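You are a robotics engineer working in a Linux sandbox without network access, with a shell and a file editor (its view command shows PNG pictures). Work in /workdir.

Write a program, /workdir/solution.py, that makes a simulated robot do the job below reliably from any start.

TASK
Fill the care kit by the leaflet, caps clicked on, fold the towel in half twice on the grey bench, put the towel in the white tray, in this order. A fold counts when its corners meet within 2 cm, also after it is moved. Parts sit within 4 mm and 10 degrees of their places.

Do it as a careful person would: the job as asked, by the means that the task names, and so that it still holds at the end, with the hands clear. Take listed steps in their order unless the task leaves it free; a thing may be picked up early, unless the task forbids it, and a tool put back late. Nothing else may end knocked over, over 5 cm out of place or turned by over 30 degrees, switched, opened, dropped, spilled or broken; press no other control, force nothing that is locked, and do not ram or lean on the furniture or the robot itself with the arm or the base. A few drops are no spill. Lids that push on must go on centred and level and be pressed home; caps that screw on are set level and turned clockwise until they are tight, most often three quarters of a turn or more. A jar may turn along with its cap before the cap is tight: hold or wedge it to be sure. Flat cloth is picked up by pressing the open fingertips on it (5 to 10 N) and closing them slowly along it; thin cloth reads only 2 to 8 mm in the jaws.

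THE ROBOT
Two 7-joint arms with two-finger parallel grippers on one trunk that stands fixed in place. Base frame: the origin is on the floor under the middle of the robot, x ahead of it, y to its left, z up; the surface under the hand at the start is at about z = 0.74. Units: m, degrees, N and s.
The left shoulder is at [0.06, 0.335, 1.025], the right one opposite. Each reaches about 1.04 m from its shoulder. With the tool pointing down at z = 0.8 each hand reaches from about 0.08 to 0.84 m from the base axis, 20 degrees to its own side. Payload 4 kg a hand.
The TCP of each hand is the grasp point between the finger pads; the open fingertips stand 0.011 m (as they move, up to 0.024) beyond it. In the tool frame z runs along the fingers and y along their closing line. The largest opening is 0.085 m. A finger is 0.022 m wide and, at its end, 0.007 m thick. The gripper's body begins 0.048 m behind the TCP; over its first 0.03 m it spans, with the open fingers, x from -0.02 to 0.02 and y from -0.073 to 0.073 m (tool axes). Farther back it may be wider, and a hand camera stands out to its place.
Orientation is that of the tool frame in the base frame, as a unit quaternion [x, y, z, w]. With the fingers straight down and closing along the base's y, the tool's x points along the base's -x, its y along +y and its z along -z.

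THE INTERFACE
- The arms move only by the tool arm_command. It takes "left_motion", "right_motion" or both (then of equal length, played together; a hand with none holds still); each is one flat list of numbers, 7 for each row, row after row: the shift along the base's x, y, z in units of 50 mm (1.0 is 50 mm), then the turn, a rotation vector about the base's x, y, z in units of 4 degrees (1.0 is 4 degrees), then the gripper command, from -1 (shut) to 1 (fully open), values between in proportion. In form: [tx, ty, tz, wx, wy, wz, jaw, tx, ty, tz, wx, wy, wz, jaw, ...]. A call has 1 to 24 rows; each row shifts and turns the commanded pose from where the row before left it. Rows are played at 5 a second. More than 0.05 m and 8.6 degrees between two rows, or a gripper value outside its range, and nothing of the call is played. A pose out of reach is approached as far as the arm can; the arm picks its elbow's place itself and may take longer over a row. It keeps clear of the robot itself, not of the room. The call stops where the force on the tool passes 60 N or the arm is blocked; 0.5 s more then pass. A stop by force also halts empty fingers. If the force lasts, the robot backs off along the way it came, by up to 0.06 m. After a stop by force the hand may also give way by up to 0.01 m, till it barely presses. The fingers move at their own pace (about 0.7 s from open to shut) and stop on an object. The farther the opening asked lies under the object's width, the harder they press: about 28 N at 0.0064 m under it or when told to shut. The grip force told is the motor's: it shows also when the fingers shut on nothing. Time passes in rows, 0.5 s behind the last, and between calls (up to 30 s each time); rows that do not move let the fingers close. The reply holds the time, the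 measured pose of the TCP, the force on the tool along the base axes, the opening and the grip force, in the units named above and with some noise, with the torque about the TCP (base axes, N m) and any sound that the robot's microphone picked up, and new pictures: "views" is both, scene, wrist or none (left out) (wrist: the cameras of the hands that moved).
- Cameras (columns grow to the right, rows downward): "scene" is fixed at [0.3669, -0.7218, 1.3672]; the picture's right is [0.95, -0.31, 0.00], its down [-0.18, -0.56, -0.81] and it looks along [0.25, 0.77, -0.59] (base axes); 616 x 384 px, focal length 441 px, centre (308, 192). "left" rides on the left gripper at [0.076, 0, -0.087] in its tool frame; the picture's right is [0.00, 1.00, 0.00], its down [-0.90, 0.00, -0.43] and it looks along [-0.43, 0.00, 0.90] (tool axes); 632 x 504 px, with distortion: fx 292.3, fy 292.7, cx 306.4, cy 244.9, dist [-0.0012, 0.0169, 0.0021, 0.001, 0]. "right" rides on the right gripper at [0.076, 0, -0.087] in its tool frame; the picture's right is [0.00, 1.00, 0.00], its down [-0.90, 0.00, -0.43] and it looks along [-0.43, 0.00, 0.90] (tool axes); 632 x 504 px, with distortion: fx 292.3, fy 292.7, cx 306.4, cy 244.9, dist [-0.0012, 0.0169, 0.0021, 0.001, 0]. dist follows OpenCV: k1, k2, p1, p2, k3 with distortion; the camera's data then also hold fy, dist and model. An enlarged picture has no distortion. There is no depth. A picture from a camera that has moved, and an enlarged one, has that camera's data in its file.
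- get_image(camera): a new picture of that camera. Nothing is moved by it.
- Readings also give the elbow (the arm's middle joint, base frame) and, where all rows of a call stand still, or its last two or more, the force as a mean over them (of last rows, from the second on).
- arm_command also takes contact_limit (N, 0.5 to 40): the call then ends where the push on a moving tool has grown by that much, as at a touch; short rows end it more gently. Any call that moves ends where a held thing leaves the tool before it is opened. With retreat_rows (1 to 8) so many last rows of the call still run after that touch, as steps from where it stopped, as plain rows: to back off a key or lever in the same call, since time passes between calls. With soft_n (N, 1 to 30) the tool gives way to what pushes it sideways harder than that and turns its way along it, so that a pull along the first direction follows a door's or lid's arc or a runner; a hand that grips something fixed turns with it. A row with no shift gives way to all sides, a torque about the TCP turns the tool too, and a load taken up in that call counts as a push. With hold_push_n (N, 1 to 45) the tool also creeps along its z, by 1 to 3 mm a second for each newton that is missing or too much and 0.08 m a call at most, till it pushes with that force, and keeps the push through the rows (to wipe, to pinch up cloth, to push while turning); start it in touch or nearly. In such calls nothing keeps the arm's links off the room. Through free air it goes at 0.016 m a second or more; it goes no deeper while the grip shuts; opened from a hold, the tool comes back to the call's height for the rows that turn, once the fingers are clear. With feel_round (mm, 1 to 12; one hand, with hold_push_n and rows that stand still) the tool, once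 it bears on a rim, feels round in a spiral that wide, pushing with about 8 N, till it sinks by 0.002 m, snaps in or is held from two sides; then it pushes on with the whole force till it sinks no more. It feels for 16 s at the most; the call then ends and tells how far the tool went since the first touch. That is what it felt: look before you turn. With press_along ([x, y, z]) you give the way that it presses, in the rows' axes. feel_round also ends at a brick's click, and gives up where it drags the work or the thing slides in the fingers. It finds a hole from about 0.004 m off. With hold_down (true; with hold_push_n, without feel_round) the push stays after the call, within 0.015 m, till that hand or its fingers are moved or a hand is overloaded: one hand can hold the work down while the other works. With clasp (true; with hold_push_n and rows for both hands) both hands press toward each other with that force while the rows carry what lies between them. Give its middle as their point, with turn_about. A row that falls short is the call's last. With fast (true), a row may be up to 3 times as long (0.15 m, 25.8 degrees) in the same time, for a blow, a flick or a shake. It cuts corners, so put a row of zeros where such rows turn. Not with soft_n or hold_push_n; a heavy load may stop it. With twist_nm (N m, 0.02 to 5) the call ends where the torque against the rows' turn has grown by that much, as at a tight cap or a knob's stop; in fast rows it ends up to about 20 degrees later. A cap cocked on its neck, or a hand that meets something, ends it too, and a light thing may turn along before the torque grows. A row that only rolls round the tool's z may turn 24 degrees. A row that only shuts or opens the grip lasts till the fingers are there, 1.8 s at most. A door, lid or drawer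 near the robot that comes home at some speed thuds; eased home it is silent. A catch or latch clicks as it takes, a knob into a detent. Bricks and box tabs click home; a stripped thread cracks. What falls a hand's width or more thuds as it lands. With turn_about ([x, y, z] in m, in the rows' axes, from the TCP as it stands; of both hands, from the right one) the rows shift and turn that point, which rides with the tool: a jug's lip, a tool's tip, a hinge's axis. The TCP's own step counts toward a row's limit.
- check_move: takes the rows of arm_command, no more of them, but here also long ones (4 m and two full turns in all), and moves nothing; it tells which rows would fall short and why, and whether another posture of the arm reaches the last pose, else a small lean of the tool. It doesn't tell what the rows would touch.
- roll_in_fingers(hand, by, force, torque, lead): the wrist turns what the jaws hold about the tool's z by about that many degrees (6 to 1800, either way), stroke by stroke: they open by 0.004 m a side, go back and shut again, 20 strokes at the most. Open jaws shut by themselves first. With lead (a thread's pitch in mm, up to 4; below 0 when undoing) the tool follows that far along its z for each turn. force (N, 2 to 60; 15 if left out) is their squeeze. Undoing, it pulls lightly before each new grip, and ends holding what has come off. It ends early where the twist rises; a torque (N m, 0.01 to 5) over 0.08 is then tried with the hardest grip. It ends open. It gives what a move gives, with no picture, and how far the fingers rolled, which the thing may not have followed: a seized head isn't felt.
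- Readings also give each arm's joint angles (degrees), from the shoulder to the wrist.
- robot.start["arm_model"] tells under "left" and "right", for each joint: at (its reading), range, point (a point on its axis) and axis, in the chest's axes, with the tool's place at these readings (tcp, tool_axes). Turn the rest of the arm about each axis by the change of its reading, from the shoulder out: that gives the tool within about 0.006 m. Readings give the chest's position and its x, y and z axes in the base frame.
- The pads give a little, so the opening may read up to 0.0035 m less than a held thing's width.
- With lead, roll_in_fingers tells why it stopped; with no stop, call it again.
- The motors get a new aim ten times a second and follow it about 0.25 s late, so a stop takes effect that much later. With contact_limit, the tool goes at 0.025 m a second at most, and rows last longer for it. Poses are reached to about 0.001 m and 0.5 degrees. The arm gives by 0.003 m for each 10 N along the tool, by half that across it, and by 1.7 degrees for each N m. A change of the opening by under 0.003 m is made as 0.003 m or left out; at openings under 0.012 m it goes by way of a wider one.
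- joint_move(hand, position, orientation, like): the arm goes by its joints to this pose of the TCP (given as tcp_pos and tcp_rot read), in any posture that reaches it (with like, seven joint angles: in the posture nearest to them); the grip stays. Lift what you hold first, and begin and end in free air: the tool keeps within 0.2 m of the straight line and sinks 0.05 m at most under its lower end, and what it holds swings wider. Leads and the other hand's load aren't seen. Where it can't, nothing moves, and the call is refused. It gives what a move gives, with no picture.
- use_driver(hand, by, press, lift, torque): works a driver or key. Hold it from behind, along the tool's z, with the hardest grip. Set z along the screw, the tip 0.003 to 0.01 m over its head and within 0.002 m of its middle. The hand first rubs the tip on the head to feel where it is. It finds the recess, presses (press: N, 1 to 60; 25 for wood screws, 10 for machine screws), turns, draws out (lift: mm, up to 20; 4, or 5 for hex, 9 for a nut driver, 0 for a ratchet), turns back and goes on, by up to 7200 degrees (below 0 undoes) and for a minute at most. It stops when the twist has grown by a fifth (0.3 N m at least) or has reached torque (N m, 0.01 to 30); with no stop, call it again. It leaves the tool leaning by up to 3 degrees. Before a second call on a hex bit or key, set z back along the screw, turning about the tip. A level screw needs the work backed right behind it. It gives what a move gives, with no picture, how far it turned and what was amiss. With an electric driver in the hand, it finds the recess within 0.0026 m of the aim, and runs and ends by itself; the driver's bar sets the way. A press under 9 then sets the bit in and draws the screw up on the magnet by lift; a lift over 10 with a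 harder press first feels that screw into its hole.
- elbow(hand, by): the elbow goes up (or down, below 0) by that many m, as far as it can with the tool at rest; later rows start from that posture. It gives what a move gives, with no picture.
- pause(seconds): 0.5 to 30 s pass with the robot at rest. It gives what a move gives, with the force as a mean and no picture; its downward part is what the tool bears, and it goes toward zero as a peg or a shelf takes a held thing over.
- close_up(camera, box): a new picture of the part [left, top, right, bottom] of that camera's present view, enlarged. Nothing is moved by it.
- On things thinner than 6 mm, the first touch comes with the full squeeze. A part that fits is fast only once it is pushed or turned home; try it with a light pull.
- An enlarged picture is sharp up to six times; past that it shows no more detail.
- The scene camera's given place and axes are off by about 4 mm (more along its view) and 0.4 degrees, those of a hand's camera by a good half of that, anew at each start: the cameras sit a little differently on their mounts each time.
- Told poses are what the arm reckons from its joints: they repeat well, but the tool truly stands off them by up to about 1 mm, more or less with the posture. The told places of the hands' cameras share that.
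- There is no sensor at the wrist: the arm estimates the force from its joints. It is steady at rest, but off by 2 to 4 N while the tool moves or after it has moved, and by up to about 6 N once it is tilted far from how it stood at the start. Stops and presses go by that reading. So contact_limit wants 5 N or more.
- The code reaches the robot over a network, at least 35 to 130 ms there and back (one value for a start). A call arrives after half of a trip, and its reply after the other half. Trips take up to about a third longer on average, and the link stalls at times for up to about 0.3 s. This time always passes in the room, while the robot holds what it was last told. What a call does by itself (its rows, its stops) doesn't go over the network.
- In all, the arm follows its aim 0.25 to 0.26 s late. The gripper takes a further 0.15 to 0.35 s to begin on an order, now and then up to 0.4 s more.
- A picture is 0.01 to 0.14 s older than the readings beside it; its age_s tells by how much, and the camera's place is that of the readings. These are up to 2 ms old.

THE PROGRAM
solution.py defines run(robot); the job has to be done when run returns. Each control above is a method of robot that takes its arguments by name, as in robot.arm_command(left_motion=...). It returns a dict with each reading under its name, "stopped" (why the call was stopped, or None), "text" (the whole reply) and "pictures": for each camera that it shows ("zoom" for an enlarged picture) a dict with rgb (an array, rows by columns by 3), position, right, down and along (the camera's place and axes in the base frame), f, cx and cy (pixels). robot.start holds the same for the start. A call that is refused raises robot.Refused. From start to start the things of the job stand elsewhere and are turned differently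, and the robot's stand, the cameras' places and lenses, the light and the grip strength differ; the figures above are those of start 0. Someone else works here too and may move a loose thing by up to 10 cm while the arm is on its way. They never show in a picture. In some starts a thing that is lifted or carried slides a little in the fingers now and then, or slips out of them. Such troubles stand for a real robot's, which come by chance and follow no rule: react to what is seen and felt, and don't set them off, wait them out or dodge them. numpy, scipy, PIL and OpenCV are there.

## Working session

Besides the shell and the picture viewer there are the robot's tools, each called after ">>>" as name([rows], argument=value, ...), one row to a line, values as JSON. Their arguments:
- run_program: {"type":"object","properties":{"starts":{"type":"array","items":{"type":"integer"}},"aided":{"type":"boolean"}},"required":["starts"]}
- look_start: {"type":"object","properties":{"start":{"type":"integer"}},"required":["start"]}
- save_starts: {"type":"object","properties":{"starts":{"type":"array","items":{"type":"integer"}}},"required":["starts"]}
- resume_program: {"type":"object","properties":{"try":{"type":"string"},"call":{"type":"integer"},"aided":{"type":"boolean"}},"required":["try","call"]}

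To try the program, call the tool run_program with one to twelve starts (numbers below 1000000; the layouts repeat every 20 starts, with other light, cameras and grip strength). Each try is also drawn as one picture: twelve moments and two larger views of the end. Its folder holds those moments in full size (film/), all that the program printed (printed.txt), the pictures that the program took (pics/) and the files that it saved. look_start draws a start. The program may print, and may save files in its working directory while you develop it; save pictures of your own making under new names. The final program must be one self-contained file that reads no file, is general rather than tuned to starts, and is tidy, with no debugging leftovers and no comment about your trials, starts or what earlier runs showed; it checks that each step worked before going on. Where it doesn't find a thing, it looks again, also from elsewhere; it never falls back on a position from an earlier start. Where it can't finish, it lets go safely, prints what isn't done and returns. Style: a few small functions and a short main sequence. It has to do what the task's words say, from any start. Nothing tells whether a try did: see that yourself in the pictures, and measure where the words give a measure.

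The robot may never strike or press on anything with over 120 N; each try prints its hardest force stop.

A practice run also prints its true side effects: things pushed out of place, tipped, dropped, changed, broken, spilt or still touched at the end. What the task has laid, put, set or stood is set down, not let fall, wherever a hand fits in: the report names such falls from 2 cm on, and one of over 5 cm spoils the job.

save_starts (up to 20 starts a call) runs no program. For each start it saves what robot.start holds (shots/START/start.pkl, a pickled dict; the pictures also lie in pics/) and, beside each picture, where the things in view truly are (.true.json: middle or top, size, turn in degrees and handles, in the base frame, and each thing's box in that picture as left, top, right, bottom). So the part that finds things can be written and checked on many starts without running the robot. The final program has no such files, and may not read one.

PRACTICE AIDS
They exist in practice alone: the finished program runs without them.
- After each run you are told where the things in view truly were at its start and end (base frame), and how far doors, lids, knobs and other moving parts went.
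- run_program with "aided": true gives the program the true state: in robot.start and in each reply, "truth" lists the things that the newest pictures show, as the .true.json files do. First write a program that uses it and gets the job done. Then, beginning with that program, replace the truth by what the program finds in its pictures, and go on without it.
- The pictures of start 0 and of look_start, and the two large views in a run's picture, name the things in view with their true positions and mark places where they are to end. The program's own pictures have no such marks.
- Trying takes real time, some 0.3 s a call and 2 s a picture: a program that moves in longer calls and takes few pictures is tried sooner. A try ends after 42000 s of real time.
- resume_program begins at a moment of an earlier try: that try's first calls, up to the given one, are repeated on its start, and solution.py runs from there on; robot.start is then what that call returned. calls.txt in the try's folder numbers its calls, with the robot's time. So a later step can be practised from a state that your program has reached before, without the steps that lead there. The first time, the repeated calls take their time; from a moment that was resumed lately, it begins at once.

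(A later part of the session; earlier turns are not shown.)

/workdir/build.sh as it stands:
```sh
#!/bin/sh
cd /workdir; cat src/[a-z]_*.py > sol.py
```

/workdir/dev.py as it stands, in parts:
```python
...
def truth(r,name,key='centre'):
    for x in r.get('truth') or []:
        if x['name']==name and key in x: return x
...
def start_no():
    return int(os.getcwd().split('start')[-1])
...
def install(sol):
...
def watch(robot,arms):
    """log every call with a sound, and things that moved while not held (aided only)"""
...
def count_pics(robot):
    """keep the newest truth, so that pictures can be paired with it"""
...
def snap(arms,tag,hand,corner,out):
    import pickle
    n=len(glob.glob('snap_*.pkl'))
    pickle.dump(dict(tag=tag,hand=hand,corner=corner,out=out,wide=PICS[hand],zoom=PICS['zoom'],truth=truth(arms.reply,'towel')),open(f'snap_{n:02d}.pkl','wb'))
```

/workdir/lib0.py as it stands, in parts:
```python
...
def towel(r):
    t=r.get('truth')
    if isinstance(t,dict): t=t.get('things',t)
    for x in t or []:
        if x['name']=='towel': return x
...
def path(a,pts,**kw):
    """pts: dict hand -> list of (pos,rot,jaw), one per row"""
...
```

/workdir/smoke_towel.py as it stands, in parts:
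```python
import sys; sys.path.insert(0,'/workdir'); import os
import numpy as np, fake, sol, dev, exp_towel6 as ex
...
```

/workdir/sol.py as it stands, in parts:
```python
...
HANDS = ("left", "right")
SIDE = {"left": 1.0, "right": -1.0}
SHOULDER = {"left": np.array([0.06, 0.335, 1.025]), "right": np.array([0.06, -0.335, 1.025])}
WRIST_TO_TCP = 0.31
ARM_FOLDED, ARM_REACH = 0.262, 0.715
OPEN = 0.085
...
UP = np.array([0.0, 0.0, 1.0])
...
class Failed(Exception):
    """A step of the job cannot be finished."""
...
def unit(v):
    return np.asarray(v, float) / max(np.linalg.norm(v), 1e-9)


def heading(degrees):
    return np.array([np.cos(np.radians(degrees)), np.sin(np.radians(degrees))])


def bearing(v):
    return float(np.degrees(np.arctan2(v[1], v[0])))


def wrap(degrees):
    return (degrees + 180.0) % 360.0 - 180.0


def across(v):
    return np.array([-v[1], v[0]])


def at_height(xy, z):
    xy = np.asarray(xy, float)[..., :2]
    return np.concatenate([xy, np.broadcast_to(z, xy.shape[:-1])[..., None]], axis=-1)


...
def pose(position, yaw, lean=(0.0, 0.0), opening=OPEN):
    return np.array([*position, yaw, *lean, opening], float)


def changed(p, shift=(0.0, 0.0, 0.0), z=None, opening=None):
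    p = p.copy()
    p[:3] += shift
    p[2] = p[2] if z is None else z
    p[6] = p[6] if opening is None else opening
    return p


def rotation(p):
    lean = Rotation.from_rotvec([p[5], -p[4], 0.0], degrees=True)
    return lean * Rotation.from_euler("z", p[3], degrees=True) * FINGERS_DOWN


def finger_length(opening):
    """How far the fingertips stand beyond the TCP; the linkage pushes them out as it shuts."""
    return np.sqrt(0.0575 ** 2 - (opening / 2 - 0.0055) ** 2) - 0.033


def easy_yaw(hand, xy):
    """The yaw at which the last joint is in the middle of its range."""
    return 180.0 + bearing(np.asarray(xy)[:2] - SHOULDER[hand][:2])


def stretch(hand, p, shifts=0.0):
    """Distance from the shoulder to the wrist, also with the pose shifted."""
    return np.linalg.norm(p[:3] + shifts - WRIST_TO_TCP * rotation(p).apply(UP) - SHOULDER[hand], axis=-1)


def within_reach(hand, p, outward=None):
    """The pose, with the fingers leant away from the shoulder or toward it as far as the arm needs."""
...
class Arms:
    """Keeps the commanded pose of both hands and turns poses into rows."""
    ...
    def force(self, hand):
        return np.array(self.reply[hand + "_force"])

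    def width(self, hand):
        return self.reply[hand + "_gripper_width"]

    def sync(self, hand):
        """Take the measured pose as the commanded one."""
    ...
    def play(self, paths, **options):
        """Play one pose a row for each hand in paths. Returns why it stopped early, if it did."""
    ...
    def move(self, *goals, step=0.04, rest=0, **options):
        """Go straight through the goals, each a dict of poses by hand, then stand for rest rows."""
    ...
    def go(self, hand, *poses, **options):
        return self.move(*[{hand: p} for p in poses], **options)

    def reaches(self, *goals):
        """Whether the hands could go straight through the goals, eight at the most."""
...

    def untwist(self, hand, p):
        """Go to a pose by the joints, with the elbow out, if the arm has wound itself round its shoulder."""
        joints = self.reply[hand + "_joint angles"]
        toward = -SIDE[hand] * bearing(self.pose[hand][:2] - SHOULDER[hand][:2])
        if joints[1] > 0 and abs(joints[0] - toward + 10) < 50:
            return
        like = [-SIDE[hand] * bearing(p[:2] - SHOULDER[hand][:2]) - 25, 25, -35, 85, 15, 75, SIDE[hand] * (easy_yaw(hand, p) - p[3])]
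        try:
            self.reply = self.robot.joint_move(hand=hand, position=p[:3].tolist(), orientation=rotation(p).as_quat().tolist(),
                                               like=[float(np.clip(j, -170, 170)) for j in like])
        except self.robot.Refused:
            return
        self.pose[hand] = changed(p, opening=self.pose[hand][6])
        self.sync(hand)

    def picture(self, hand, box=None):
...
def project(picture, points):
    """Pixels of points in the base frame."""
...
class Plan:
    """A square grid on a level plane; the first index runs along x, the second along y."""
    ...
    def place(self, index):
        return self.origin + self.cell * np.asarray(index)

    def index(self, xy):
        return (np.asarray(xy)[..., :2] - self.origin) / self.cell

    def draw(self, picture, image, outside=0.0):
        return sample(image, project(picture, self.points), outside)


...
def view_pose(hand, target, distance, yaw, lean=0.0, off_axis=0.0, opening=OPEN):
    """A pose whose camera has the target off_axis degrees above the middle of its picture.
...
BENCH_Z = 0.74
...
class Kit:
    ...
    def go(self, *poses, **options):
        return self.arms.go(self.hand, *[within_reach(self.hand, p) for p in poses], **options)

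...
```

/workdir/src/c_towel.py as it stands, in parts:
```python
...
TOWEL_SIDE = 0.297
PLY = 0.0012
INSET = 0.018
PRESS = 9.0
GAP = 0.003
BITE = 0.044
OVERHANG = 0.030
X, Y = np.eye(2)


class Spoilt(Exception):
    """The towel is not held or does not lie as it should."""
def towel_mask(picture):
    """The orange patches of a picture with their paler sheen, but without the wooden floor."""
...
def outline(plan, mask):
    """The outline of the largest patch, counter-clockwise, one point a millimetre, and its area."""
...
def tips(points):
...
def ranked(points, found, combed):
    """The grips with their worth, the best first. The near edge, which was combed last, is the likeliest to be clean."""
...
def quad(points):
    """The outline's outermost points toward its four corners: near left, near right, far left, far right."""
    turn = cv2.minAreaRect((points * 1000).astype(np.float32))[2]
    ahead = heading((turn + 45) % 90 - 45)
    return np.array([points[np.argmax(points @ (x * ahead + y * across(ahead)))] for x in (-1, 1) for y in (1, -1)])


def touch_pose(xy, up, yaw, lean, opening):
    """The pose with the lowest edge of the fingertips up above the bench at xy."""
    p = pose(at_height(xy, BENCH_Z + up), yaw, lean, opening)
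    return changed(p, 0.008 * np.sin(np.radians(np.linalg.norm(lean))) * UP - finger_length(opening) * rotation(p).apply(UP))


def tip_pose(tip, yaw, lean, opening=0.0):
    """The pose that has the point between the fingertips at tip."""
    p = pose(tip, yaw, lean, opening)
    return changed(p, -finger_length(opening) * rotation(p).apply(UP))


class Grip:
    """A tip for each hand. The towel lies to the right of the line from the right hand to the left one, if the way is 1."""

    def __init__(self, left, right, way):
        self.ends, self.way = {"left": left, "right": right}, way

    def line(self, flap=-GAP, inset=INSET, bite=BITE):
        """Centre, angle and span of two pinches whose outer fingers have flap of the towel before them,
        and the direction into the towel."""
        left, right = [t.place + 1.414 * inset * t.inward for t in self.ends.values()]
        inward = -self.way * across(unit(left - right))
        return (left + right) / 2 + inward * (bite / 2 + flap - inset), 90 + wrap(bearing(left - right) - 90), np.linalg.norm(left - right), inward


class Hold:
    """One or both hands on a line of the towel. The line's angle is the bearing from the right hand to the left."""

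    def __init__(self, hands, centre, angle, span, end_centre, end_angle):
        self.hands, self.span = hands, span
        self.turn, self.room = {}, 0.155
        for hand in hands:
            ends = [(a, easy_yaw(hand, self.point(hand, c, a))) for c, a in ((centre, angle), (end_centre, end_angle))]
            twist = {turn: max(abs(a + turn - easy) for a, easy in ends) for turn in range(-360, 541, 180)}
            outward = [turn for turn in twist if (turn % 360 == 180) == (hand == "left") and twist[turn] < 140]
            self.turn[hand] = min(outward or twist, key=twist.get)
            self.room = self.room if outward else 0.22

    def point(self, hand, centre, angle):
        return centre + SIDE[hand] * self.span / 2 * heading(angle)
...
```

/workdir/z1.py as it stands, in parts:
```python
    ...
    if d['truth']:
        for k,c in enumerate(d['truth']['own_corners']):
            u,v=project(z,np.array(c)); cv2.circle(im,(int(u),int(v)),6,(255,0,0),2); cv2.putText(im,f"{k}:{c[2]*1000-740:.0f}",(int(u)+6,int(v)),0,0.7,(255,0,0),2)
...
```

```bash
cd /workdir && cp src/c_towel.py old_c_towel6.py && python3 - <<'E'
s=open('src/c_towel.py').read()
head=s[:s.index('def touch_pose')]
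head=head.replace('''OVERHANG = 0.030
''','''OVERHANG = 0.030
TILT = 45.0
AHEAD, DEPTH = 0.026, 0.022
''')
body='''def touch_pose(xy, up, yaw, lean, opening):
    """The pose with the lowest edge of the fingertips up above the bench at xy."""
    p = pose(at_height(xy, BENCH_Z + up), yaw, lean, opening)
    return changed(p, 0.009 * np.sin(np.radians(np.linalg.norm(lean))) * UP - finger_length(opening) * rotation(p).apply(UP))


def fingertip(p, side=0.0):
    """The point between the fingertips or, with a side, the end of that pad."""
    return p[:3] + rotation(p).apply([0.0, side * p[6] / 2, finger_length(p[6])])


def opened(p, opening, side=0.0):
    """The pose with another opening in which that fingertip keeps its place."""
    new = changed(p, opening=opening)
    return changed(new, fingertip(p, side) - fingertip(new, side))


def face_pose(hand, xy, up, angle, opening=0.0, tilt=TILT, roll=0.0, back=0.0):
    """The hand at its own side of the towel, whose side edges run at angle, with the fingers leant inward
    by tilt and backward by back. The end of the lower pad is up above the bench at xy."""
    p = pose(UP, 180 + angle + SIDE[hand] * roll, tilt * heading(angle - SIDE[hand] * 90) - back * heading(angle), opening)
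    return changed(p, at_height(xy, BENCH_Z + up) - fingertip(p, -SIDE[hand]))


class Corner:
    """A near corner of the towel on a hand's side."""

    def __init__(self, hand, place, angle):
        self.hand, self.place, self.angle = hand, place, angle

    def point(self, ahead, inward):
        return self.place + ahead * heading(self.angle) + inward * heading(self.angle - SIDE[self.hand] * 90)


class Grip:
    """A tip for each hand. The towel lies to the right of the line from the right hand to the left one, if the way is 1."""

    def __init__(self, left, right, way):
        self.ends, self.way = {"left": left, "right": right}, way

    def line(self):
        """Centre, angle and span of two pinches whose outer fingers stand just off the towel, and the direction into it."""
        left, right = [t.place + 1.414 * INSET * t.inward for t in self.ends.values()]
        inward = -self.way * across(unit(left - right))
        return (left + right) / 2 + inward * (BITE / 2 - GAP - INSET), 90 + wrap(bearing(left - right) - 90), np.linalg.norm(left - right), inward


class Pinches:
    """Both hands upright on a line of the towel. The line's angle is the bearing from the right hand to the left."""
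    length = TOWEL_SIDE - BITE

    def __init__(self, centre, angle, span, end_centre):
        self.span, self.turn, self.room = span, {}, 0.155
        for hand in HANDS:
            ends = [(a, easy_yaw(hand, self.point(hand, c, a))) for c, a in ((centre, angle), (end_centre, 90))]
            twist = {turn: max(abs(a + turn - easy) for a, easy in ends) for turn in range(-360, 541, 180)}
            outward = [turn for turn in twist if (turn % 360 == 180) == (hand == "left") and twist[turn] < 140]
            self.turn[hand] = min(outward or twist, key=twist.get)
            self.room = self.room if outward else 0.22

    def point(self, hand, centre, angle):
        return centre + SIDE[hand] * self.span / 2 * heading(angle)

    def poses(self, centre, angle, up, opening=0.0, tilt=(0.0, 0.0)):
        """The hands lean apart as they need room, and as the arms' reach needs; open fingertips stay level."""
        apart = np.clip((self.room - self.span) * 160, 0, 18)
        poses = {}
        for hand in HANDS:
            xy, yaw, axis = self.point(hand, centre, angle), angle + self.turn[hand], heading(angle)
            away = unit(xy - SHOULDER[hand][:2])
            p = touch_pose(xy, up, yaw, tilt - SIDE[hand] * apart * axis, opening)
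            p = within_reach(hand, p, axis * np.sign(axis @ away) if opening else away)
            poses[hand] = touch_pose(xy, up, yaw, p[4:6], opening)
        return poses

    def hanging(self, x, y, up):
        return self.poses(np.array([x, y - 0.4 * max(0.26 - self.span, 0.0)]), 90, up, tilt=X * np.clip((x - 0.26) * 200, -20, 0))


class Faces:
    """Both hands on the corners of an edge, which they hold from the sides by its faces."""
    length = TOWEL_SIDE - AHEAD
    span = TOWEL_SIDE - 2 * DEPTH - 0.012
    roll, tilt = 80.0, 55.0

    def poses(self, centre, angle, up, turned):
        """The hands roll, so that the towel leaves them ahead (turned 0) or downward (turned 1)."""
        poses = {}
        for hand in HANDS:
            xy = centre + SIDE[hand] * self.span / 2 * heading(angle)
            options = [face_pose(hand, xy, up, angle - 90, 0.0, TILT + turned * (self.tilt - TILT), turned * self.roll, back)
                       for back in range(int(10 * turned), 45)]
            poses[hand] = next((p for p in options if stretch(hand, p) > ARM_FOLDED + 0.01), options[-1])
        return poses

    def hanging(self, x, y, up):
        return self.poses(np.array([x, y]), 90, up, 1.0)


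class Towel:
    def __init__(self, arms, front, left):
        self.arms, self.front, self.left = arms, front, left
        self.spot = np.array([np.clip(0.36, front + 0.035, front + 0.085) + TOWEL_SIDE / 2, left - 0.17])

    def note(self, tag):
        pass

    def look(self, centre, room=0.0):
        """Outline and area of the towel, seen from above with the left hand's camera."""
        arms = self.arms
        yaw = min((180, 270), key=lambda y: abs(y - arms.pose["left"][3]))
        goal = within_reach("left", view_pose("left", at_height(centre, BENCH_Z), 0.45, yaw, 9, 16.5))
        aside = pose([0.48, min(centre[1] - 0.38, -0.25) - room, BENCH_Z + 0.28], 205)
        arms.move({"left": goal, "right": aside}, step=0.05, rest=1, views="wrist")
        picture = arms.reply["pictures"]["left"]
        arms.untwist("right")
        plan = Plan(centre, 0.35, 0.001, BENCH_Z + 0.004)
        return outline(plan, plan.draw(picture, towel_mask(picture)))

    def tip_near(self, hand, place, inward, reach):
        """The outermost tip near a place in that hand's newest picture, or None."""
        picture = self.arms.reply["pictures"][hand]
        plan = Plan(place, 0.16, 0.001, BENCH_Z + 0.004)
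        points = outline(plan, plan.draw(picture, towel_mask(picture)))[0]
        found = [t for t in tips(points) if t.inward @ inward > 0.7 and np.linalg.norm(t.place - place) < reach]
        print("   corner", hand, [((t.place * 1000).round().tolist(), round(t.angle), round(float(t.quality), 2)) for t in found])
        return min(found, key=lambda t: t.place @ inward, default=None)

    def find(self, corner, reach):
        """The corner as the left hand's camera sees it from straight above."""
        p = within_reach("left", view_pose("left", at_height(corner.point(0.02, 0.02), BENCH_Z), 0.24, 270, 0, 20), X)
        self.arms.go("left", p, step=0.05, rest=1, views="wrist")
        tip = self.tip_near("left", corner.place, heading(corner.angle - SIDE[corner.hand] * 45), reach)
        if tip is None:
            raise Spoilt("a corner is not where it should be")
        return Corner(corner.hand, tip.place, bearing(tip.inward) + SIDE[corner.hand] * 45)

    def sweep(self, poses, opening, sides):
        """Work the fingers slowly to an opening while one fingertip of each hand keeps its place."""
        paths = {}
        for h, p in poses.items():
            steps = int(abs(opening - p[6]) / 0.007) + 1
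            gaps = p[6] + np.clip(np.arange(-1, steps + 2) / steps, 0, 1) * (opening - p[6])
            sway = 0.0006 * rotation(p).apply([1.0, 0.0, 0.0])
            paths[h] = [changed(opened(p, gaps[k], sides[h]), sway * (k % 2), opening=gaps[k + 1]) for k in range(steps + 2)]
        if self.arms.play(paths):
            self.arms.move({h: path[-1] for h, path in paths.items()}, rest=2)

    def press(self, poses, force):
        """Set the fingertips down. Returns the poses in which they press with that force."""
        arms = self.arms
        arms.move({h: changed(p, 0.025 * UP) for h, p in poses.items()}, step=0.025, rest=2)
        free = {h: arms.force(h)[2] for h in poses}
        poses = {h: changed(p, -(0.001 + 0.0003 * force) * UP) for h, p in poses.items()}
        arms.move({h: changed(p, 0.012 * UP) for h, p in poses.items()}, poses, step=0.02, rest=2)
        self.note("down")
        return {h: changed(p, np.clip((arms.force(h)[2] - free[h] - force) * 0.0003, -0.003, 0.006) * UP) for h, p in poses.items()}

    def glide(self, *goals, speed=0.02, rest=0, **options):
        """Move through the goals with a gentle start and stop, so that the towel does not swing."""
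        hands = list(goals[0])
        nodes = np.array([[self.arms.pose[h] for h in hands]] + [[goal[h] for h in hands] for goal in goals])
        spans = np.abs(np.diff(nodes, axis=0))
        cost = np.maximum(np.linalg.norm(spans[..., :3], axis=-1) / speed,
                          (spans[..., 3] + np.linalg.norm(spans[..., 4:6], axis=-1)) / 8).max(axis=1)
        run = np.r_[0, np.cumsum(cost + 1e-6)]
        pace = np.r_[np.convolve(np.ones(int(np.ceil(run[-1]))), np.ones(4) / 4), np.zeros(rest)]
        reached = np.cumsum(pace) / pace.sum() * run[-1]
        return self.arms.play({h: [np.array([np.interp(r, run, column) for column in nodes[:, k].T]) for r in reached]
                               for k, h in enumerate(hands)}, **options)

    def gripping(self, hands=HANDS):
        return min(self.arms.width(h) for h in hands) > 0.0005

    def carry(self, *goals, **options):
        """Glide with the towel in every hand that moves."""
        why = self.glide(*goals, **options)
        if why or not self.gripping(goals[0]):
            raise Spoilt(why or "the towel is not in the fingers")

    def let_go(self, hands, opening):
        arms = self.arms
        arms.move({h: changed(arms.pose[h], opening=opening) for h in hands}, rest=1)
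        arms.move({h: changed(arms.pose[h], 0.03 * UP) for h in hands},
                  {h: within_reach(h, changed(arms.pose[h], 0.09 * UP)) for h in hands}, step=0.025)
        self.note("open")

    def put_down(self):
        """Lay whatever the hands still hold down on the bench, and go up."""
        arms = self.arms
        held = [h for h in HANDS if arms.pose[h][6] == 0.0]
        if held:
            inward = max(self.front + 0.15 - min(arms.pose[h][0] for h in held), 0.0) * (arms.pose[held[0]][2] > BENCH_Z + 0.15)
            arms.move(*[{h: within_reach(h, changed(arms.pose[h], (inward, 0.0, 0.0), z=z)) for h in held}
                        for z in (None, BENCH_Z + 0.07)], step=0.025)
            self.let_go(held, 0.05)

    def raised(self, hold, centre, angle):
        """The way up from two pinches to where the towel hangs free."""
        top = np.array([self.front + 0.08, self.spot[1]])
        return [hold.poses(centre + share * (top - centre), angle + share * (90 - angle), up)
                for share, up in ((0.3, 0.16), (0.65, 0.26))] + [hold.hanging(*top, hold.length + 0.047)]

    def approach(self, hold, centre, angle):
        """The way to just above two pinches."""
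        poses = hold.poses(centre, angle, 0.1, BITE)
        return {h: within_reach(h, changed(p, at_height(0.03 * SIDE[h] * heading(angle), 0.08))) for h, p in poses.items()}, poses

    def choose_grip(self, options, skip):
        """The best pair of tips that the hands can take and lay out, after skipping so many."""
        usable = []
        for worth, grip in options[:12]:
            centre, angle, span, _ = grip.line()
            hold = Pinches(centre, angle, span, self.spot)
            ok = self.arms.reaches(*self.approach(hold, centre, angle), hold.poses(centre, angle, 0.0, BITE), *self.raised(hold, centre, angle))
            print("option", round(worth, 2), (centre * 1000).round().tolist(), round(angle), round(span, 3), hold.turn, ok)
            usable += [(grip, hold)] * ok
            if len(usable) > skip:
                break
        if not usable:
            raise Failed("the towel shows no edge that the hands can take")
        return usable[-1]

    def comb(self, hold):
        """Pull the hanging towel taut between the hands, and draw it onto the bench over the front edge."""
        arms, y, top = self.arms, self.spot[1], hold.length + 0.047
        self.note("lifted")
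        hold.span += 0.12
        arms.move(hold.hanging(self.front + 0.08, y, top), step=0.005, contact_limit=5)
        hold.span = np.linalg.norm(fingertip(arms.pose["left"]) - fingertip(arms.pose["right"])) - 0.005
        print("span", round(hold.span, 3))
        self.carry(hold.hanging(self.front + 0.06, y, top))
        self.carry(*[hold.hanging(self.front + x, y, up) for x, up in ((-0.035, top - 0.02), (-0.035, top - 0.11), (0.12, 0.09))],
                   hold.hanging(self.spot[0] - TOWEL_SIDE / 2 + hold.length - 0.015, y, 0.055), rest=1)
        self.note("drawn")

    def lay_out(self, grip, hold):
        """Pinch the towel up by two tips, comb it and let go. The inner fingers keep their place as they shut."""
        arms = self.arms
        above, near = self.approach(hold, *grip.line()[:2])
        arms.move(above, step=0.05)
        for hand in HANDS:
            arms.untwist(hand)
        arms.move(near, step=0.05, rest=2, views="wrist")
        grip.ends = {h: t.quality > 0.1 and self.tip_near(h, t.place, t.inward, 0.015) or t for h, t in grip.ends.items()}
        centre, angle, hold.span, inward = grip.line()
        poses = self.press(hold.poses(centre, angle, PLY / 2, BITE, inward * np.degrees(PLY / BITE)), PRESS)
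        self.sweep(poses, 0.0, {h: np.sign(rotation(p).apply([0.0, 1.0, 0.0])[:2] @ inward) for h, p in poses.items()})
        self.note("shut")
        hold.span -= 0.008
        self.carry(hold.poses(centre + inward * BITE / 2, angle, 0.04), speed=0.02)
        self.carry(*self.raised(hold, centre, angle), speed=0.04)
        self.comb(hold)
        self.glide(hold.hanging(arms.pose["left"][0] + 0.02, self.spot[1], 0.005), rest=1)
        self.let_go(HANDS, 0.06)

    def slide(self, corner, goal, layers, ahead=0.055, inward=0.055):
        """Push the towel along the bench with the left hand's open fingertips, till the corner lies at the goal."""
        arms = self.arms
        start, end = [within_reach("left", touch_pose(c.point(ahead, inward), layers * PLY, 270 + c.angle, (0.0, 0.0), OPEN), heading(c.angle))
                      for c in (corner, goal)]
        arms.go("left", changed(start, 0.1 * UP), step=0.05)
        arms.untwist("left")
        pressed = self.press({"left": start}, 6.0)["left"]
        self.glide({"left": pressed}, {"left": changed(end, pressed[:3] - start[:3])}, speed=0.015)
        self.note("slid")
        arms.go("left", changed(end, 0.02 * UP), changed(end, 0.08 * UP), step=0.03)

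    def shut_on_faces(self, hand):
        """Shut the upper finger onto the lower one."""
        self.sweep({hand: self.arms.pose[hand]}, 0.0, {hand: -SIDE[hand]})
        self.arms.go(hand, changed(self.arms.pose[hand], 0.005 * UP), rest=1, views="wrist")
        self.note("gripped")

    def take_right(self, corner, inward=0.03, gap=0.038, lean=30.0):
        """The left hand pushes the right side edge up into an arch, and the right hand gets a finger under it."""
        arms = self.arms

        def under(depth, up):
            return {"right": face_pose("right", corner.point(AHEAD, depth), up, corner.angle, 0.05)}

        helper = touch_pose(corner.point(AHEAD - gap / 2 + OPEN / 2, inward), PLY, 270 + corner.angle, -lean * heading(corner.angle + 90), OPEN)
        arms.move({"left": changed(helper, 0.08 * UP), **under(-0.07, 0.1)}, step=0.05)
        self.sweep(self.press({"left": helper}, 6.0), gap, {"left": -1.0})
        arms.move(under(-0.025, 0.02), under(-0.012, 0.008), rest=1, views="wrist")
        self.note("arched")
        arms.move(under(DEPTH, 0.007), step=0.012, rest=1, views="wrist")
        self.note("under")
        self.sweep({"left": arms.pose["left"]}, OPEN, {"left": -1.0})
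        self.shut_on_faces("right")
        away = changed(arms.pose["left"], -0.04 * rotation(arms.pose["left"]).apply(UP))
        arms.go("left", away, changed(away, (0.0, 0.06, 0.06)))

    def take_left(self, corner, ahead=AHEAD):
        """The left hand gets a finger under what hangs over the bench's left edge."""
        x = corner.point(ahead, 0.01)[0]

        def under(out, up):
            return face_pose("left", np.array([x, self.left + out]), up, 0.0, 0.055)

        self.arms.go("left", under(0.07, 0.1), step=0.05)
        self.arms.go("left", under(0.07, 0.03), under(0.055, -0.028), under(0.03, -0.028), step=0.04)
        self.arms.go("left", under(0.008, -0.028), under(0.007, 0.007), step=0.01, rest=1, views="wrist")
        self.note("under")
        self.shut_on_faces("left")

    def take_edge(self, grip, **arch):
        """Take the near corners by their faces, and lift the towel."""
        left, right = [Corner(h, t.place, bearing(t.inward) + SIDE[h] * 45) for h, t in grip.ends.items()]
        goal = Corner("left", np.array([max(left.place[0], 0.31, self.front + 0.04), self.left + OVERHANG]), 0.0)
        self.slide(left, goal, 1)
        right = self.find(Corner("right", goal.place + right.place - left.place, right.angle), 0.09)
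        self.take_right(right, **arch)
        left = self.find(goal, 0.04)
        if abs(left.place[1] - goal.place[1]) > 0.006:
            self.slide(left, Corner("left", np.array([left.place[0], goal.place[1]]), 0.0), 1)
        self.take_left(left)
        ends = [fingertip(self.arms.pose[h])[:2] for h in HANDS]
        hold = self.hold = Faces()
        hold.span = min(hold.span, np.linalg.norm(ends[0] - ends[1]))
        centre, angle, top = np.mean(ends, axis=0), bearing(ends[0] - ends[1]), np.array([self.front + 0.08, self.spot[1]])
        self.carry(*[hold.poses(centre + share * (top - centre), angle + share * (90 - angle), up, turned)
                     for share, up, turned in ((0.0, 0.05, 0.3), (0.3, 0.16, 0.8), (1.0, hold.length + 0.047, 1.0))], speed=0.04)
        return hold

    def first_fold(self, hold):
        """Lay the far edge, which the hands hold, onto the near one. Returns the near corners."""
        arms = self.arms
        near = {h: fingertip(arms.pose[h])[:2] + (0.012 - hold.length) * X + SIDE[h] * DEPTH * Y for h in HANDS}
        radius = TOWEL_SIDE / 2 - AHEAD

        def arc(turn):
            line = near["left"] - near["right"]
            ahead = AHEAD + radius * (1 + heading(turn)[0])
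            return hold.poses((near["left"] + near["right"]) / 2 - ahead * across(unit(line)), bearing(line),
                              0.011 + 0.85 * radius * heading(turn)[1], np.interp(turn, [75, 170], [1.0, 0.0]))

        for turns, reach in ((range(45, 91, 15), 0.05), (range(105, 166, 15), 0.02)):
            self.carry(*map(arc, turns), rest=1, views="wrist")
            self.note("arc")
            seen = {h: self.tip_near(h, near[h], unit(X - SIDE[h] * Y), reach) for h in HANDS}
            near = {h: seen[h].place if seen[h] else near[h] for h in HANDS}
            near = self.cheat(near)
        self.carry(arc(180), speed=0.01)
        self.note("landed")
        self.withdraw(HANDS, SIDE)
        return near

    def withdraw(self, hands, uppers):
        """Lift the upper fingers, and draw the lower ones out from between the layers."""
        arms = self.arms
        self.sweep({h: arms.pose[h] for h in hands}, 0.018, {h: -uppers[h] for h in hands})
        back = {h: changed(arms.pose[h], at_height(-0.035 * unit(arms.pose[h][4:6]), 0.003)) for h in hands}
        arms.move(back, step=0.012)
        arms.move({h: changed(p, 0.08 * UP) for h, p in back.items()}, rest=1, views="wrist")
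        self.note("off")

    def second_fold(self, tilt=40, power=2.0):
        """Push the left end over the bench's edge, grip it there and lay it onto the right end."""
        corners = quad(self.look(self.spot - 0.075 * X)[0])
        self.note("FOLD1")
        left = Corner("left", corners[0], bearing(corners[0] - corners[1]) - 90)
        self.slide(left, Corner("left", np.array([left.place[0], self.left + OVERHANG]), 0.0), 2, 0.06)
        corners = quad(self.look(np.array([left.place[0] + 0.07, self.left - 0.11]), 0.3)[0])
        self.note("overhang")
        print("quad", (corners * 1000).round().tolist())
        ahead = 0.035
        self.arms.go("left", face_pose("left", corners[0] + [ahead, 0.02], 0.15, 0.0, 0.055), step=0.05)
        self.arms.untwist("left")
        self.take_left(Corner("left", corners[0], 0.0), ahead)
        start = fingertip(self.arms.pose["left"])[:2]
        right = Corner("right", corners[1], bearing(corners[3] - corners[1]))
        goal, up, way = right.point(ahead, corners[0][1] - start[1]), 0.014, []
        for turn in range(15, 181, 15):
            along, rise = np.sign(heading(turn)) * np.abs(heading(turn)) ** (2 / power if turn > 90 else 1)
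            way.append({"left": face_pose("left", start + (goal - start) * (1 - along) / 2, up + (0.45 * np.linalg.norm(goal - start) - up) * rise,
                                          right.angle * turn / 180, 0.0, np.interp(turn, [45, 135], [TILT, -tilt]))})
        self.carry(*way, rest=1, views="wrist")
        self.note("over")
        self.withdraw(["left"], {"left": -1.0})
        return corners[1]

    def spread_and_fold(self, centre, **arch):
        """Lay the towel out till its near edge is clean, and fold it once. Returns the near corners."""
        best, stalled, combed = 0.0, 0, False
        for _ in range(3):
            points, area = self.look(centre)
            self.note(f"look area {area:.4f}")
            centre, best, stalled = self.spot, max(best, area), 0 if area > best + 0.003 or area > 0.078 else stalled + 1
            found = [t for t in tips(points) if t.place[0] > self.front + 0.003 and t.place[1] < self.left - 0.003]
            print([((t.place * 1000).round().tolist(), round(t.angle), round(float(t.quality), 2)) for t in found if t.angle < 125])
            options = ranked(points, found, combed)
            edge = next((grip for worth, grip in options if worth > 3 and grip.way > 0 and abs(grip.line()[1] - 90) < 30), None)
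            try:
                if edge:
                    hold = self.take_edge(edge, **arch)
                    self.comb(hold)
                    return self.first_fold(hold)
                self.lay_out(*self.choose_grip(options, stalled // 2 % 2))
                combed = True
            except Spoilt as trouble:
                print("SPOILT", trouble)
                self.put_down()
                combed = False
                if edge:
                    break
        raise Failed("the towel could not be spread out")
'''
open('src/c_towel.py','w').write(head+body)
a=open('src/a_base.py').read()
a=a.replace('''    def untwist(self, hand, p):
        """Go to a pose by the joints, with the elbow out, if the arm has wound itself round its shoulder."""
        joints = self.reply[hand + "_joint angles"]
        toward = -SIDE[hand] * bearing(self.pose[hand][:2] - SHOULDER[hand][:2])
        if joints[1] > 0 and abs(joints[0] - toward + 10) < 50:
            return
        like = [-SIDE[hand] * bearing(p[:2] - SHOULDER[hand][:2]) - 25, 25, -35, 85, 15, 75, SIDE[hand] * (easy_yaw(hand, p) - p[3])]
''','''    def untwist(self, hand):
        """Bring the arm back to its usual posture, if it has wound itself round its shoulder."""
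        joints, p = self.reply[hand + "_joint angles"], self.pose[hand]
        wrist = p[:3] - WRIST_TO_TCP * rotation(p).apply(UP)
        toward = -SIDE[hand] * bearing(wrist[:2] - SHOULDER[hand][:2])
        if joints[1] > 0 and abs(joints[0] - toward) < 75:
            return
        print("untwist", hand, joints)
        like = [toward - 15, 25, -25, 100, 10, 60, SIDE[hand] * (easy_yaw(hand, wrist) - p[3])]
''').replace('''        self.pose[hand] = changed(p, opening=self.pose[hand][6])
        self.sync(hand)
''','''        print("   now", self.reply[hand + "_joint angles"], self.reply["t"])
        self.sync(hand)
''')
open('src/a_base.py','w').write(a)
E
./build.sh; cat > exp_towel7.py <<'E'
import sys; sys.path.insert(0,'/workdir')
import sol, dev, json
from sol import *
dev.install(sol)
def cheat(self,near):
    t=dev.truth(self.arms.reply,'towel')
    if not t: return near
    c=np.array(t['own_corners']); c=c[np.argsort(c[:,2])[:2]] if np.sort(c[:,2])[2]>0.76 else c[np.argsort(c[:,0])[:2]]; c=c[np.argsort(-c[:,1])]
    dev.log('   near err',[((near[h]-c[k,:2])*1000).round().tolist() for k,h in enumerate(HANDS)])
    return {h:c[k,:2] for k,h in enumerate(HANDS)}
Towel.cheat=cheat
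def shot(tw,hand,corner,out,tag):
    arms=tw.arms; pic=dev.PICS[hand]
    u,v=project(pic,at_height(corner-out*0.015,BENCH_Z+0.005)); u=np.clip(u,100,532); v=np.clip(v,80,424)
    arms.picture(hand,[u-100,v-80,u+100,v+80]); dev.snap(arms,tag,hand,corner,out)
def run(robot):
    arms=Arms(robot); s=dev.start_no(); dev.watch(robot,arms); dev.count_pics(robot)
    bx,by=dev.BENCH[s%20]; no=STARTS.index(s) if s in STARTS else 0
    tw=Towel(arms,bx-0.396,by+0.6425); centre=dev.truth(robot.start,'towel')['centre'][:2]
    try:
        v=dict(inward=[0.022,0.032][no%2],gap=[0.038,0.044,0.034][no%3],lean=30.0)
        Faces.roll,Faces.tilt=[(80,55),(60,45)][no//2%2]
        dev.log('CYCLE',v,Faces.roll,Faces.tilt)
        near=tw.spread_and_fold(centre,**v)
        for h in HANDS: shot(tw,h,near[h],unit([-1,SIDE[h]]),'f1')
        P=tw.second_fold(40,[2.0,1.5][no//6])
        shot(tw,'left',P,unit([-1,-1]),'f2')
        c=quad(tw.look(P+[0.07,0.07])[0]); tw.note('FOLD2'); dev.log('quad',(c*1000).round().tolist())
    except Spoilt as e: dev.log('SPOILT',e); tw.put_down()
    except Failed as e: dev.log('FAILED',e); return
    except robot.Refused as e: dev.log('REFUSED',e); return
STARTS=[0,1,2,3,5,7,8,10,12,13,17,19]
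E
cp exp_towel7.py solution.py; cat smoke_towel.py
```

```text
import sys; sys.path.insert(0,'/workdir'); import os
import numpy as np, fake, sol, dev, exp_towel6 as ex
from sol import *
for n in (10,7,18,6):
    os.makedirs(f'/tmp/fake_start{n}',exist_ok=True); os.chdir(f'/tmp/fake_start{n}')
    f=fake.Fake(n); dev.LOG=open('log.txt','w')
    def mask_look(self,centre,room=0.,real=Towel.look):
        real(self,centre,room); st=self.__dict__.setdefault('k',0); self.k+=1
        w,h=(0.295,0.295) if st<1 else (0.15,0.3) if st<3 else (0.15,0.15) if st<6 else (0.295,0.295)
        plan=Plan(centre,0.35,0.001,0.74); d=np.abs(plan.points[...,:2]-centre); self.m=(plan,((d[...,0]<w/2)&(d[...,1]<h/2)).astype(float))
        return outline(*self.m)
    if n==10:
        Towel.look=mask_look; ex.shot=lambda *a:None
        def near(self,h,p,i,r):
            t=tips(outline(*self.m)[0])[0]; t.place=p; t.inward=i; return t
        Towel.tip_near=near
        play=Arms.play
        def p(self,paths,**o):
            if o.get('contact_limit'): paths={h:v[:3] for h,v in paths.items()}
            for h,v in paths.items():
                for q in v:
                    L=stretch(h,q)
                    if L<0.255 or L>0.722: worst.append((h,q.round(2).tolist(),round(L,3)))
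            return play(self,paths,**o)
        Arms.play=p
    worst=[]
    ex.run(f)
    __import__("builtins").print(n,f.n,round(f.r['t']),len(worst),worst[::max(len(worst)//5,1)])
```

```bash
cd /workdir && python3 - <<'E'
s=open('src/c_towel.py').read()
s=s.replace("AHEAD, DEPTH = 0.026, 0.022","AHEAD, DEPTH = 0.028, 0.022")
s=s.replace('''                       for back in range(int(10 * turned), 45)]
            poses[hand] = next((p for p in options if stretch(hand, p) > ARM_FOLDED + 0.01), options[-1])''','''                       for back in 8 * turned + np.array(sorted(range(-20, 40), key=abs))]
            poses[hand] = next((p for p in options if ARM_FOLDED + 0.01 < stretch(hand, p) < ARM_REACH), options[0])''')
s=s.replace('''        arms.go("left", away, changed(away, (0.0, 0.06, 0.06)))
''','''        arms.go("left", away)
        arms.move({"left": changed(away, (0.0, 0.06, 0.06)), "right": changed(arms.pose["right"], (0.0, 0.014, 0.008))})
''')
open('src/c_towel.py','w').write(s)
E
./build.sh; sed -i 's/exp_towel6/exp_towel7/; s/ex.shot=lambda \*a:None/ex.shot=lambda *a:None; Towel.cheat=lambda s,n:n/' smoke_towel.py; python3 smoke_towel.py; cut -c1-200 /tmp/fake_start10/log.txt | grep -v '^      \[\[' | head -50
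```

```text
10 54 109 0 []
7 46 98 0 []
18 54 110 0 []
6 53 108 0 []
CYCLE {'inward': 0.032, 'gap': 0.044, 'lean': 30.0} 60 45
look area 0.0864 t6.2 real0 stop=None |l [0.335, -0.045, 1.092] F[0.0, 0.0, 0.0] w85.0 |r [0.48, -0.425, 1.02] F[0.0, 0.0, 0.0] w85.0
[([249.0, -192.0], 90, 1.0), ([543.0, -192.0], 90, 1.0), ([543.0, 102.0], 90, 1.0), ([249.0, 102.0], 90, 1.0)]
down       t11.9 real0 stop=None |l [0.304, 0.047, 0.749] F[0.0, 0.0, 0.0] w85.0 |r [0.48, -0.425, 1.02] F[0.0, 0.0, 0.0] w85.0
slid       t15.8 real0 stop=None |l [0.365, 0.232, 0.748] F[0.0, 0.0, 0.0] w85.0 |r [0.48, -0.425, 1.02] F[0.0, 0.0, 0.0] w85.0
down       t23.9 real0 stop=None |l [0.359, 0.03, 0.752] F[0.0, 0.0, 0.0] w85.0 |r [0.338, -0.075, 0.873] F[0.0, 0.0, 0.0] w50.0
arched     t27.5 real0 stop=None |l [0.338, 0.036, 0.76] F[0.0, 0.0, 0.0] w44.0 |r [0.338, -0.017, 0.781] F[0.0, 0.0, 0.0] w50.0
under      t28.8 real0 stop=None |l [0.338, 0.036, 0.76] F[0.0, 0.0, 0.0] w44.0 |r [0.338, 0.017, 0.78] F[0.0, 0.0, 0.0] w50.0
gripped    t34.3 real0 stop=None |l [0.359, 0.031, 0.75] F[0.0, 0.0, 0.0] w85.0 |r [0.339, -0.003, 0.769] F[0.0, 0.0, 0.0] w1.6
under      t45.1 real0 stop=None |l [0.338, 0.258, 0.781] F[0.0, 0.0, 0.0] w55.0 |r [0.339, 0.011, 0.777] F[0.0, 0.0, 0.0] w1.6
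gripped    t48.5 real0 stop=None |l [0.339, 0.281, 0.769] F[0.0, 0.0, 0.0] w1.6 |r [0.339, 0.011, 0.777] F[0.0, 0.0, 0.0] w1.6
lifted     t51.8 real0 stop=None |l [0.285, 0.221, 1.073] F[0.0, 0.0, 0.0] w1.6 |r [0.285, -0.048, 1.073] F[0.0, 0.0, 0.0] w1.6
span 0.26
drawn      t62.4 real0 stop=None |l [0.544, 0.234, 0.812] F[0.0, 0.0, 0.0] w1.6 |r [0.544, -0.06, 0.812] F[0.0, 0.0, 0.0] w1.6
arc        t65.1 real0 stop=None |l [0.435, 0.234, 0.87] F[0.0, 0.0, 0.0] w1.6 |r [0.435, -0.06, 0.87] F[0.0, 0.0, 0.0] w1.6
arc        t68.0 real0 stop=None |l [0.316, 0.234, 0.795] F[0.0, 0.0, 0.0] w1.6 |r [0.317, -0.06, 0.795] F[0.0, 0.0, 0.0] w1.6
landed     t69.7 real0 stop=None |l [0.312, 0.234, 0.768] F[0.0, 0.0, 0.0] w1.6 |r [0.313, -0.06, 0.768] F[0.0, 0.0, 0.0] w1.6
off        t73.4 real0 stop=None |l [0.312, 0.262, 0.858] F[0.0, 0.0, 0.0] w18.0 |r [0.316, -0.089, 0.858] F[0.0, 0.0, 0.0] w18.0
FOLD1      t75.9 real0 stop=None |l [0.299, 0.086, 1.092] F[0.0, 0.0, 0.0] w85.0 |r [0.48, -0.293, 1.02] F[0.0, 0.0, 0.0] w85.0
down       t81.6 real0 stop=None |l [0.347, 0.18, 0.751] F[0.0, 0.0, 0.0] w85.0 |r [0.48, -0.293, 1.02] F[0.0, 0.0, 0.0] w85.0
slid       t83.5 real0 stop=None |l [0.347, 0.232, 0.749] F[0.0, 0.0, 0.0] w85.0 |r [0.48, -0.293, 1.02] F[0.0, 0.0, 0.0] w85.0
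overhang   t86.5 real0 stop=None |l [0.357, 0.085, 1.092] F[0.0, 0.0, 0.0] w85.0 |r [0.48, -0.55, 1.02] F[0.0, 0.0, 0.0] w85.0
quad [[284.0, 296.0], [284.0, -2.0], [432.0, 296.0], [432.0, -2.0]]
untwist left [46.0, 24.7, -3.4, 82.8, 1.5, 72.5, 130.5]
   now [46.0, 24.7, -3.4, 82.8, 1.5, 72.5, 130.5] 90.60000000000001
under      t95.1 real0 stop=None |l [0.319, 0.258, 0.781] F[0.0, 0.0, 0.0] w55.0 |r [0.48, -0.55, 1.02] F[0.0, 0.0, 0.0] w85.0
gripped    t98.5 real0 stop=None |l [0.32, 0.281, 0.769] F[0.0, 0.0, 0.0] w1.6 |r [0.48, -0.55, 1.02] F[0.0, 0.0, 0.0] w85.0
over       t103.6 real0 stop=None |l [0.319, 0.015, 0.773] F[0.0, 0.0, 0.0] w1.6 |r [0.48, -0.55, 1.02] F[0.0, 0.0, 0.0] w85.0
off        t107.3 real0 stop=None |l [0.319, -0.013, 0.862] F[0.0, 0.0, 0.0] w18.0 |r [0.48, -0.55, 1.02] F[0.0, 0.0, 0.0] w85.0
FOLD2      t109.0 real0 stop=None |l [0.292, 0.068, 1.092] F[0.0, 0.0, 0.0] w85.0 |r [0.48, -0.312, 1.02] F[0.0, 0.0, 0.0] w85.0
quad [[281.0, 143.0], [280.0, -5.0], [428.0, 142.0], [428.0, -5.0]]
```

```bash
cd /workdir && sed -i 's/up, corner.angle, 0.05)}/up, corner.angle, 0.046)}/' src/c_towel.py && sed -i 's/inward=\[0.022,0.032\]/inward=[0.025,0.035]/; s/lean=30.0/lean=35.0/' exp_towel7.py && ./build.sh && cp exp_towel7.py solution.py && python3 smoke_towel.py
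```

```text
10 54 109 0 []
7 46 98 0 []
18 54 110 0 []
6 53 108 0 []
```

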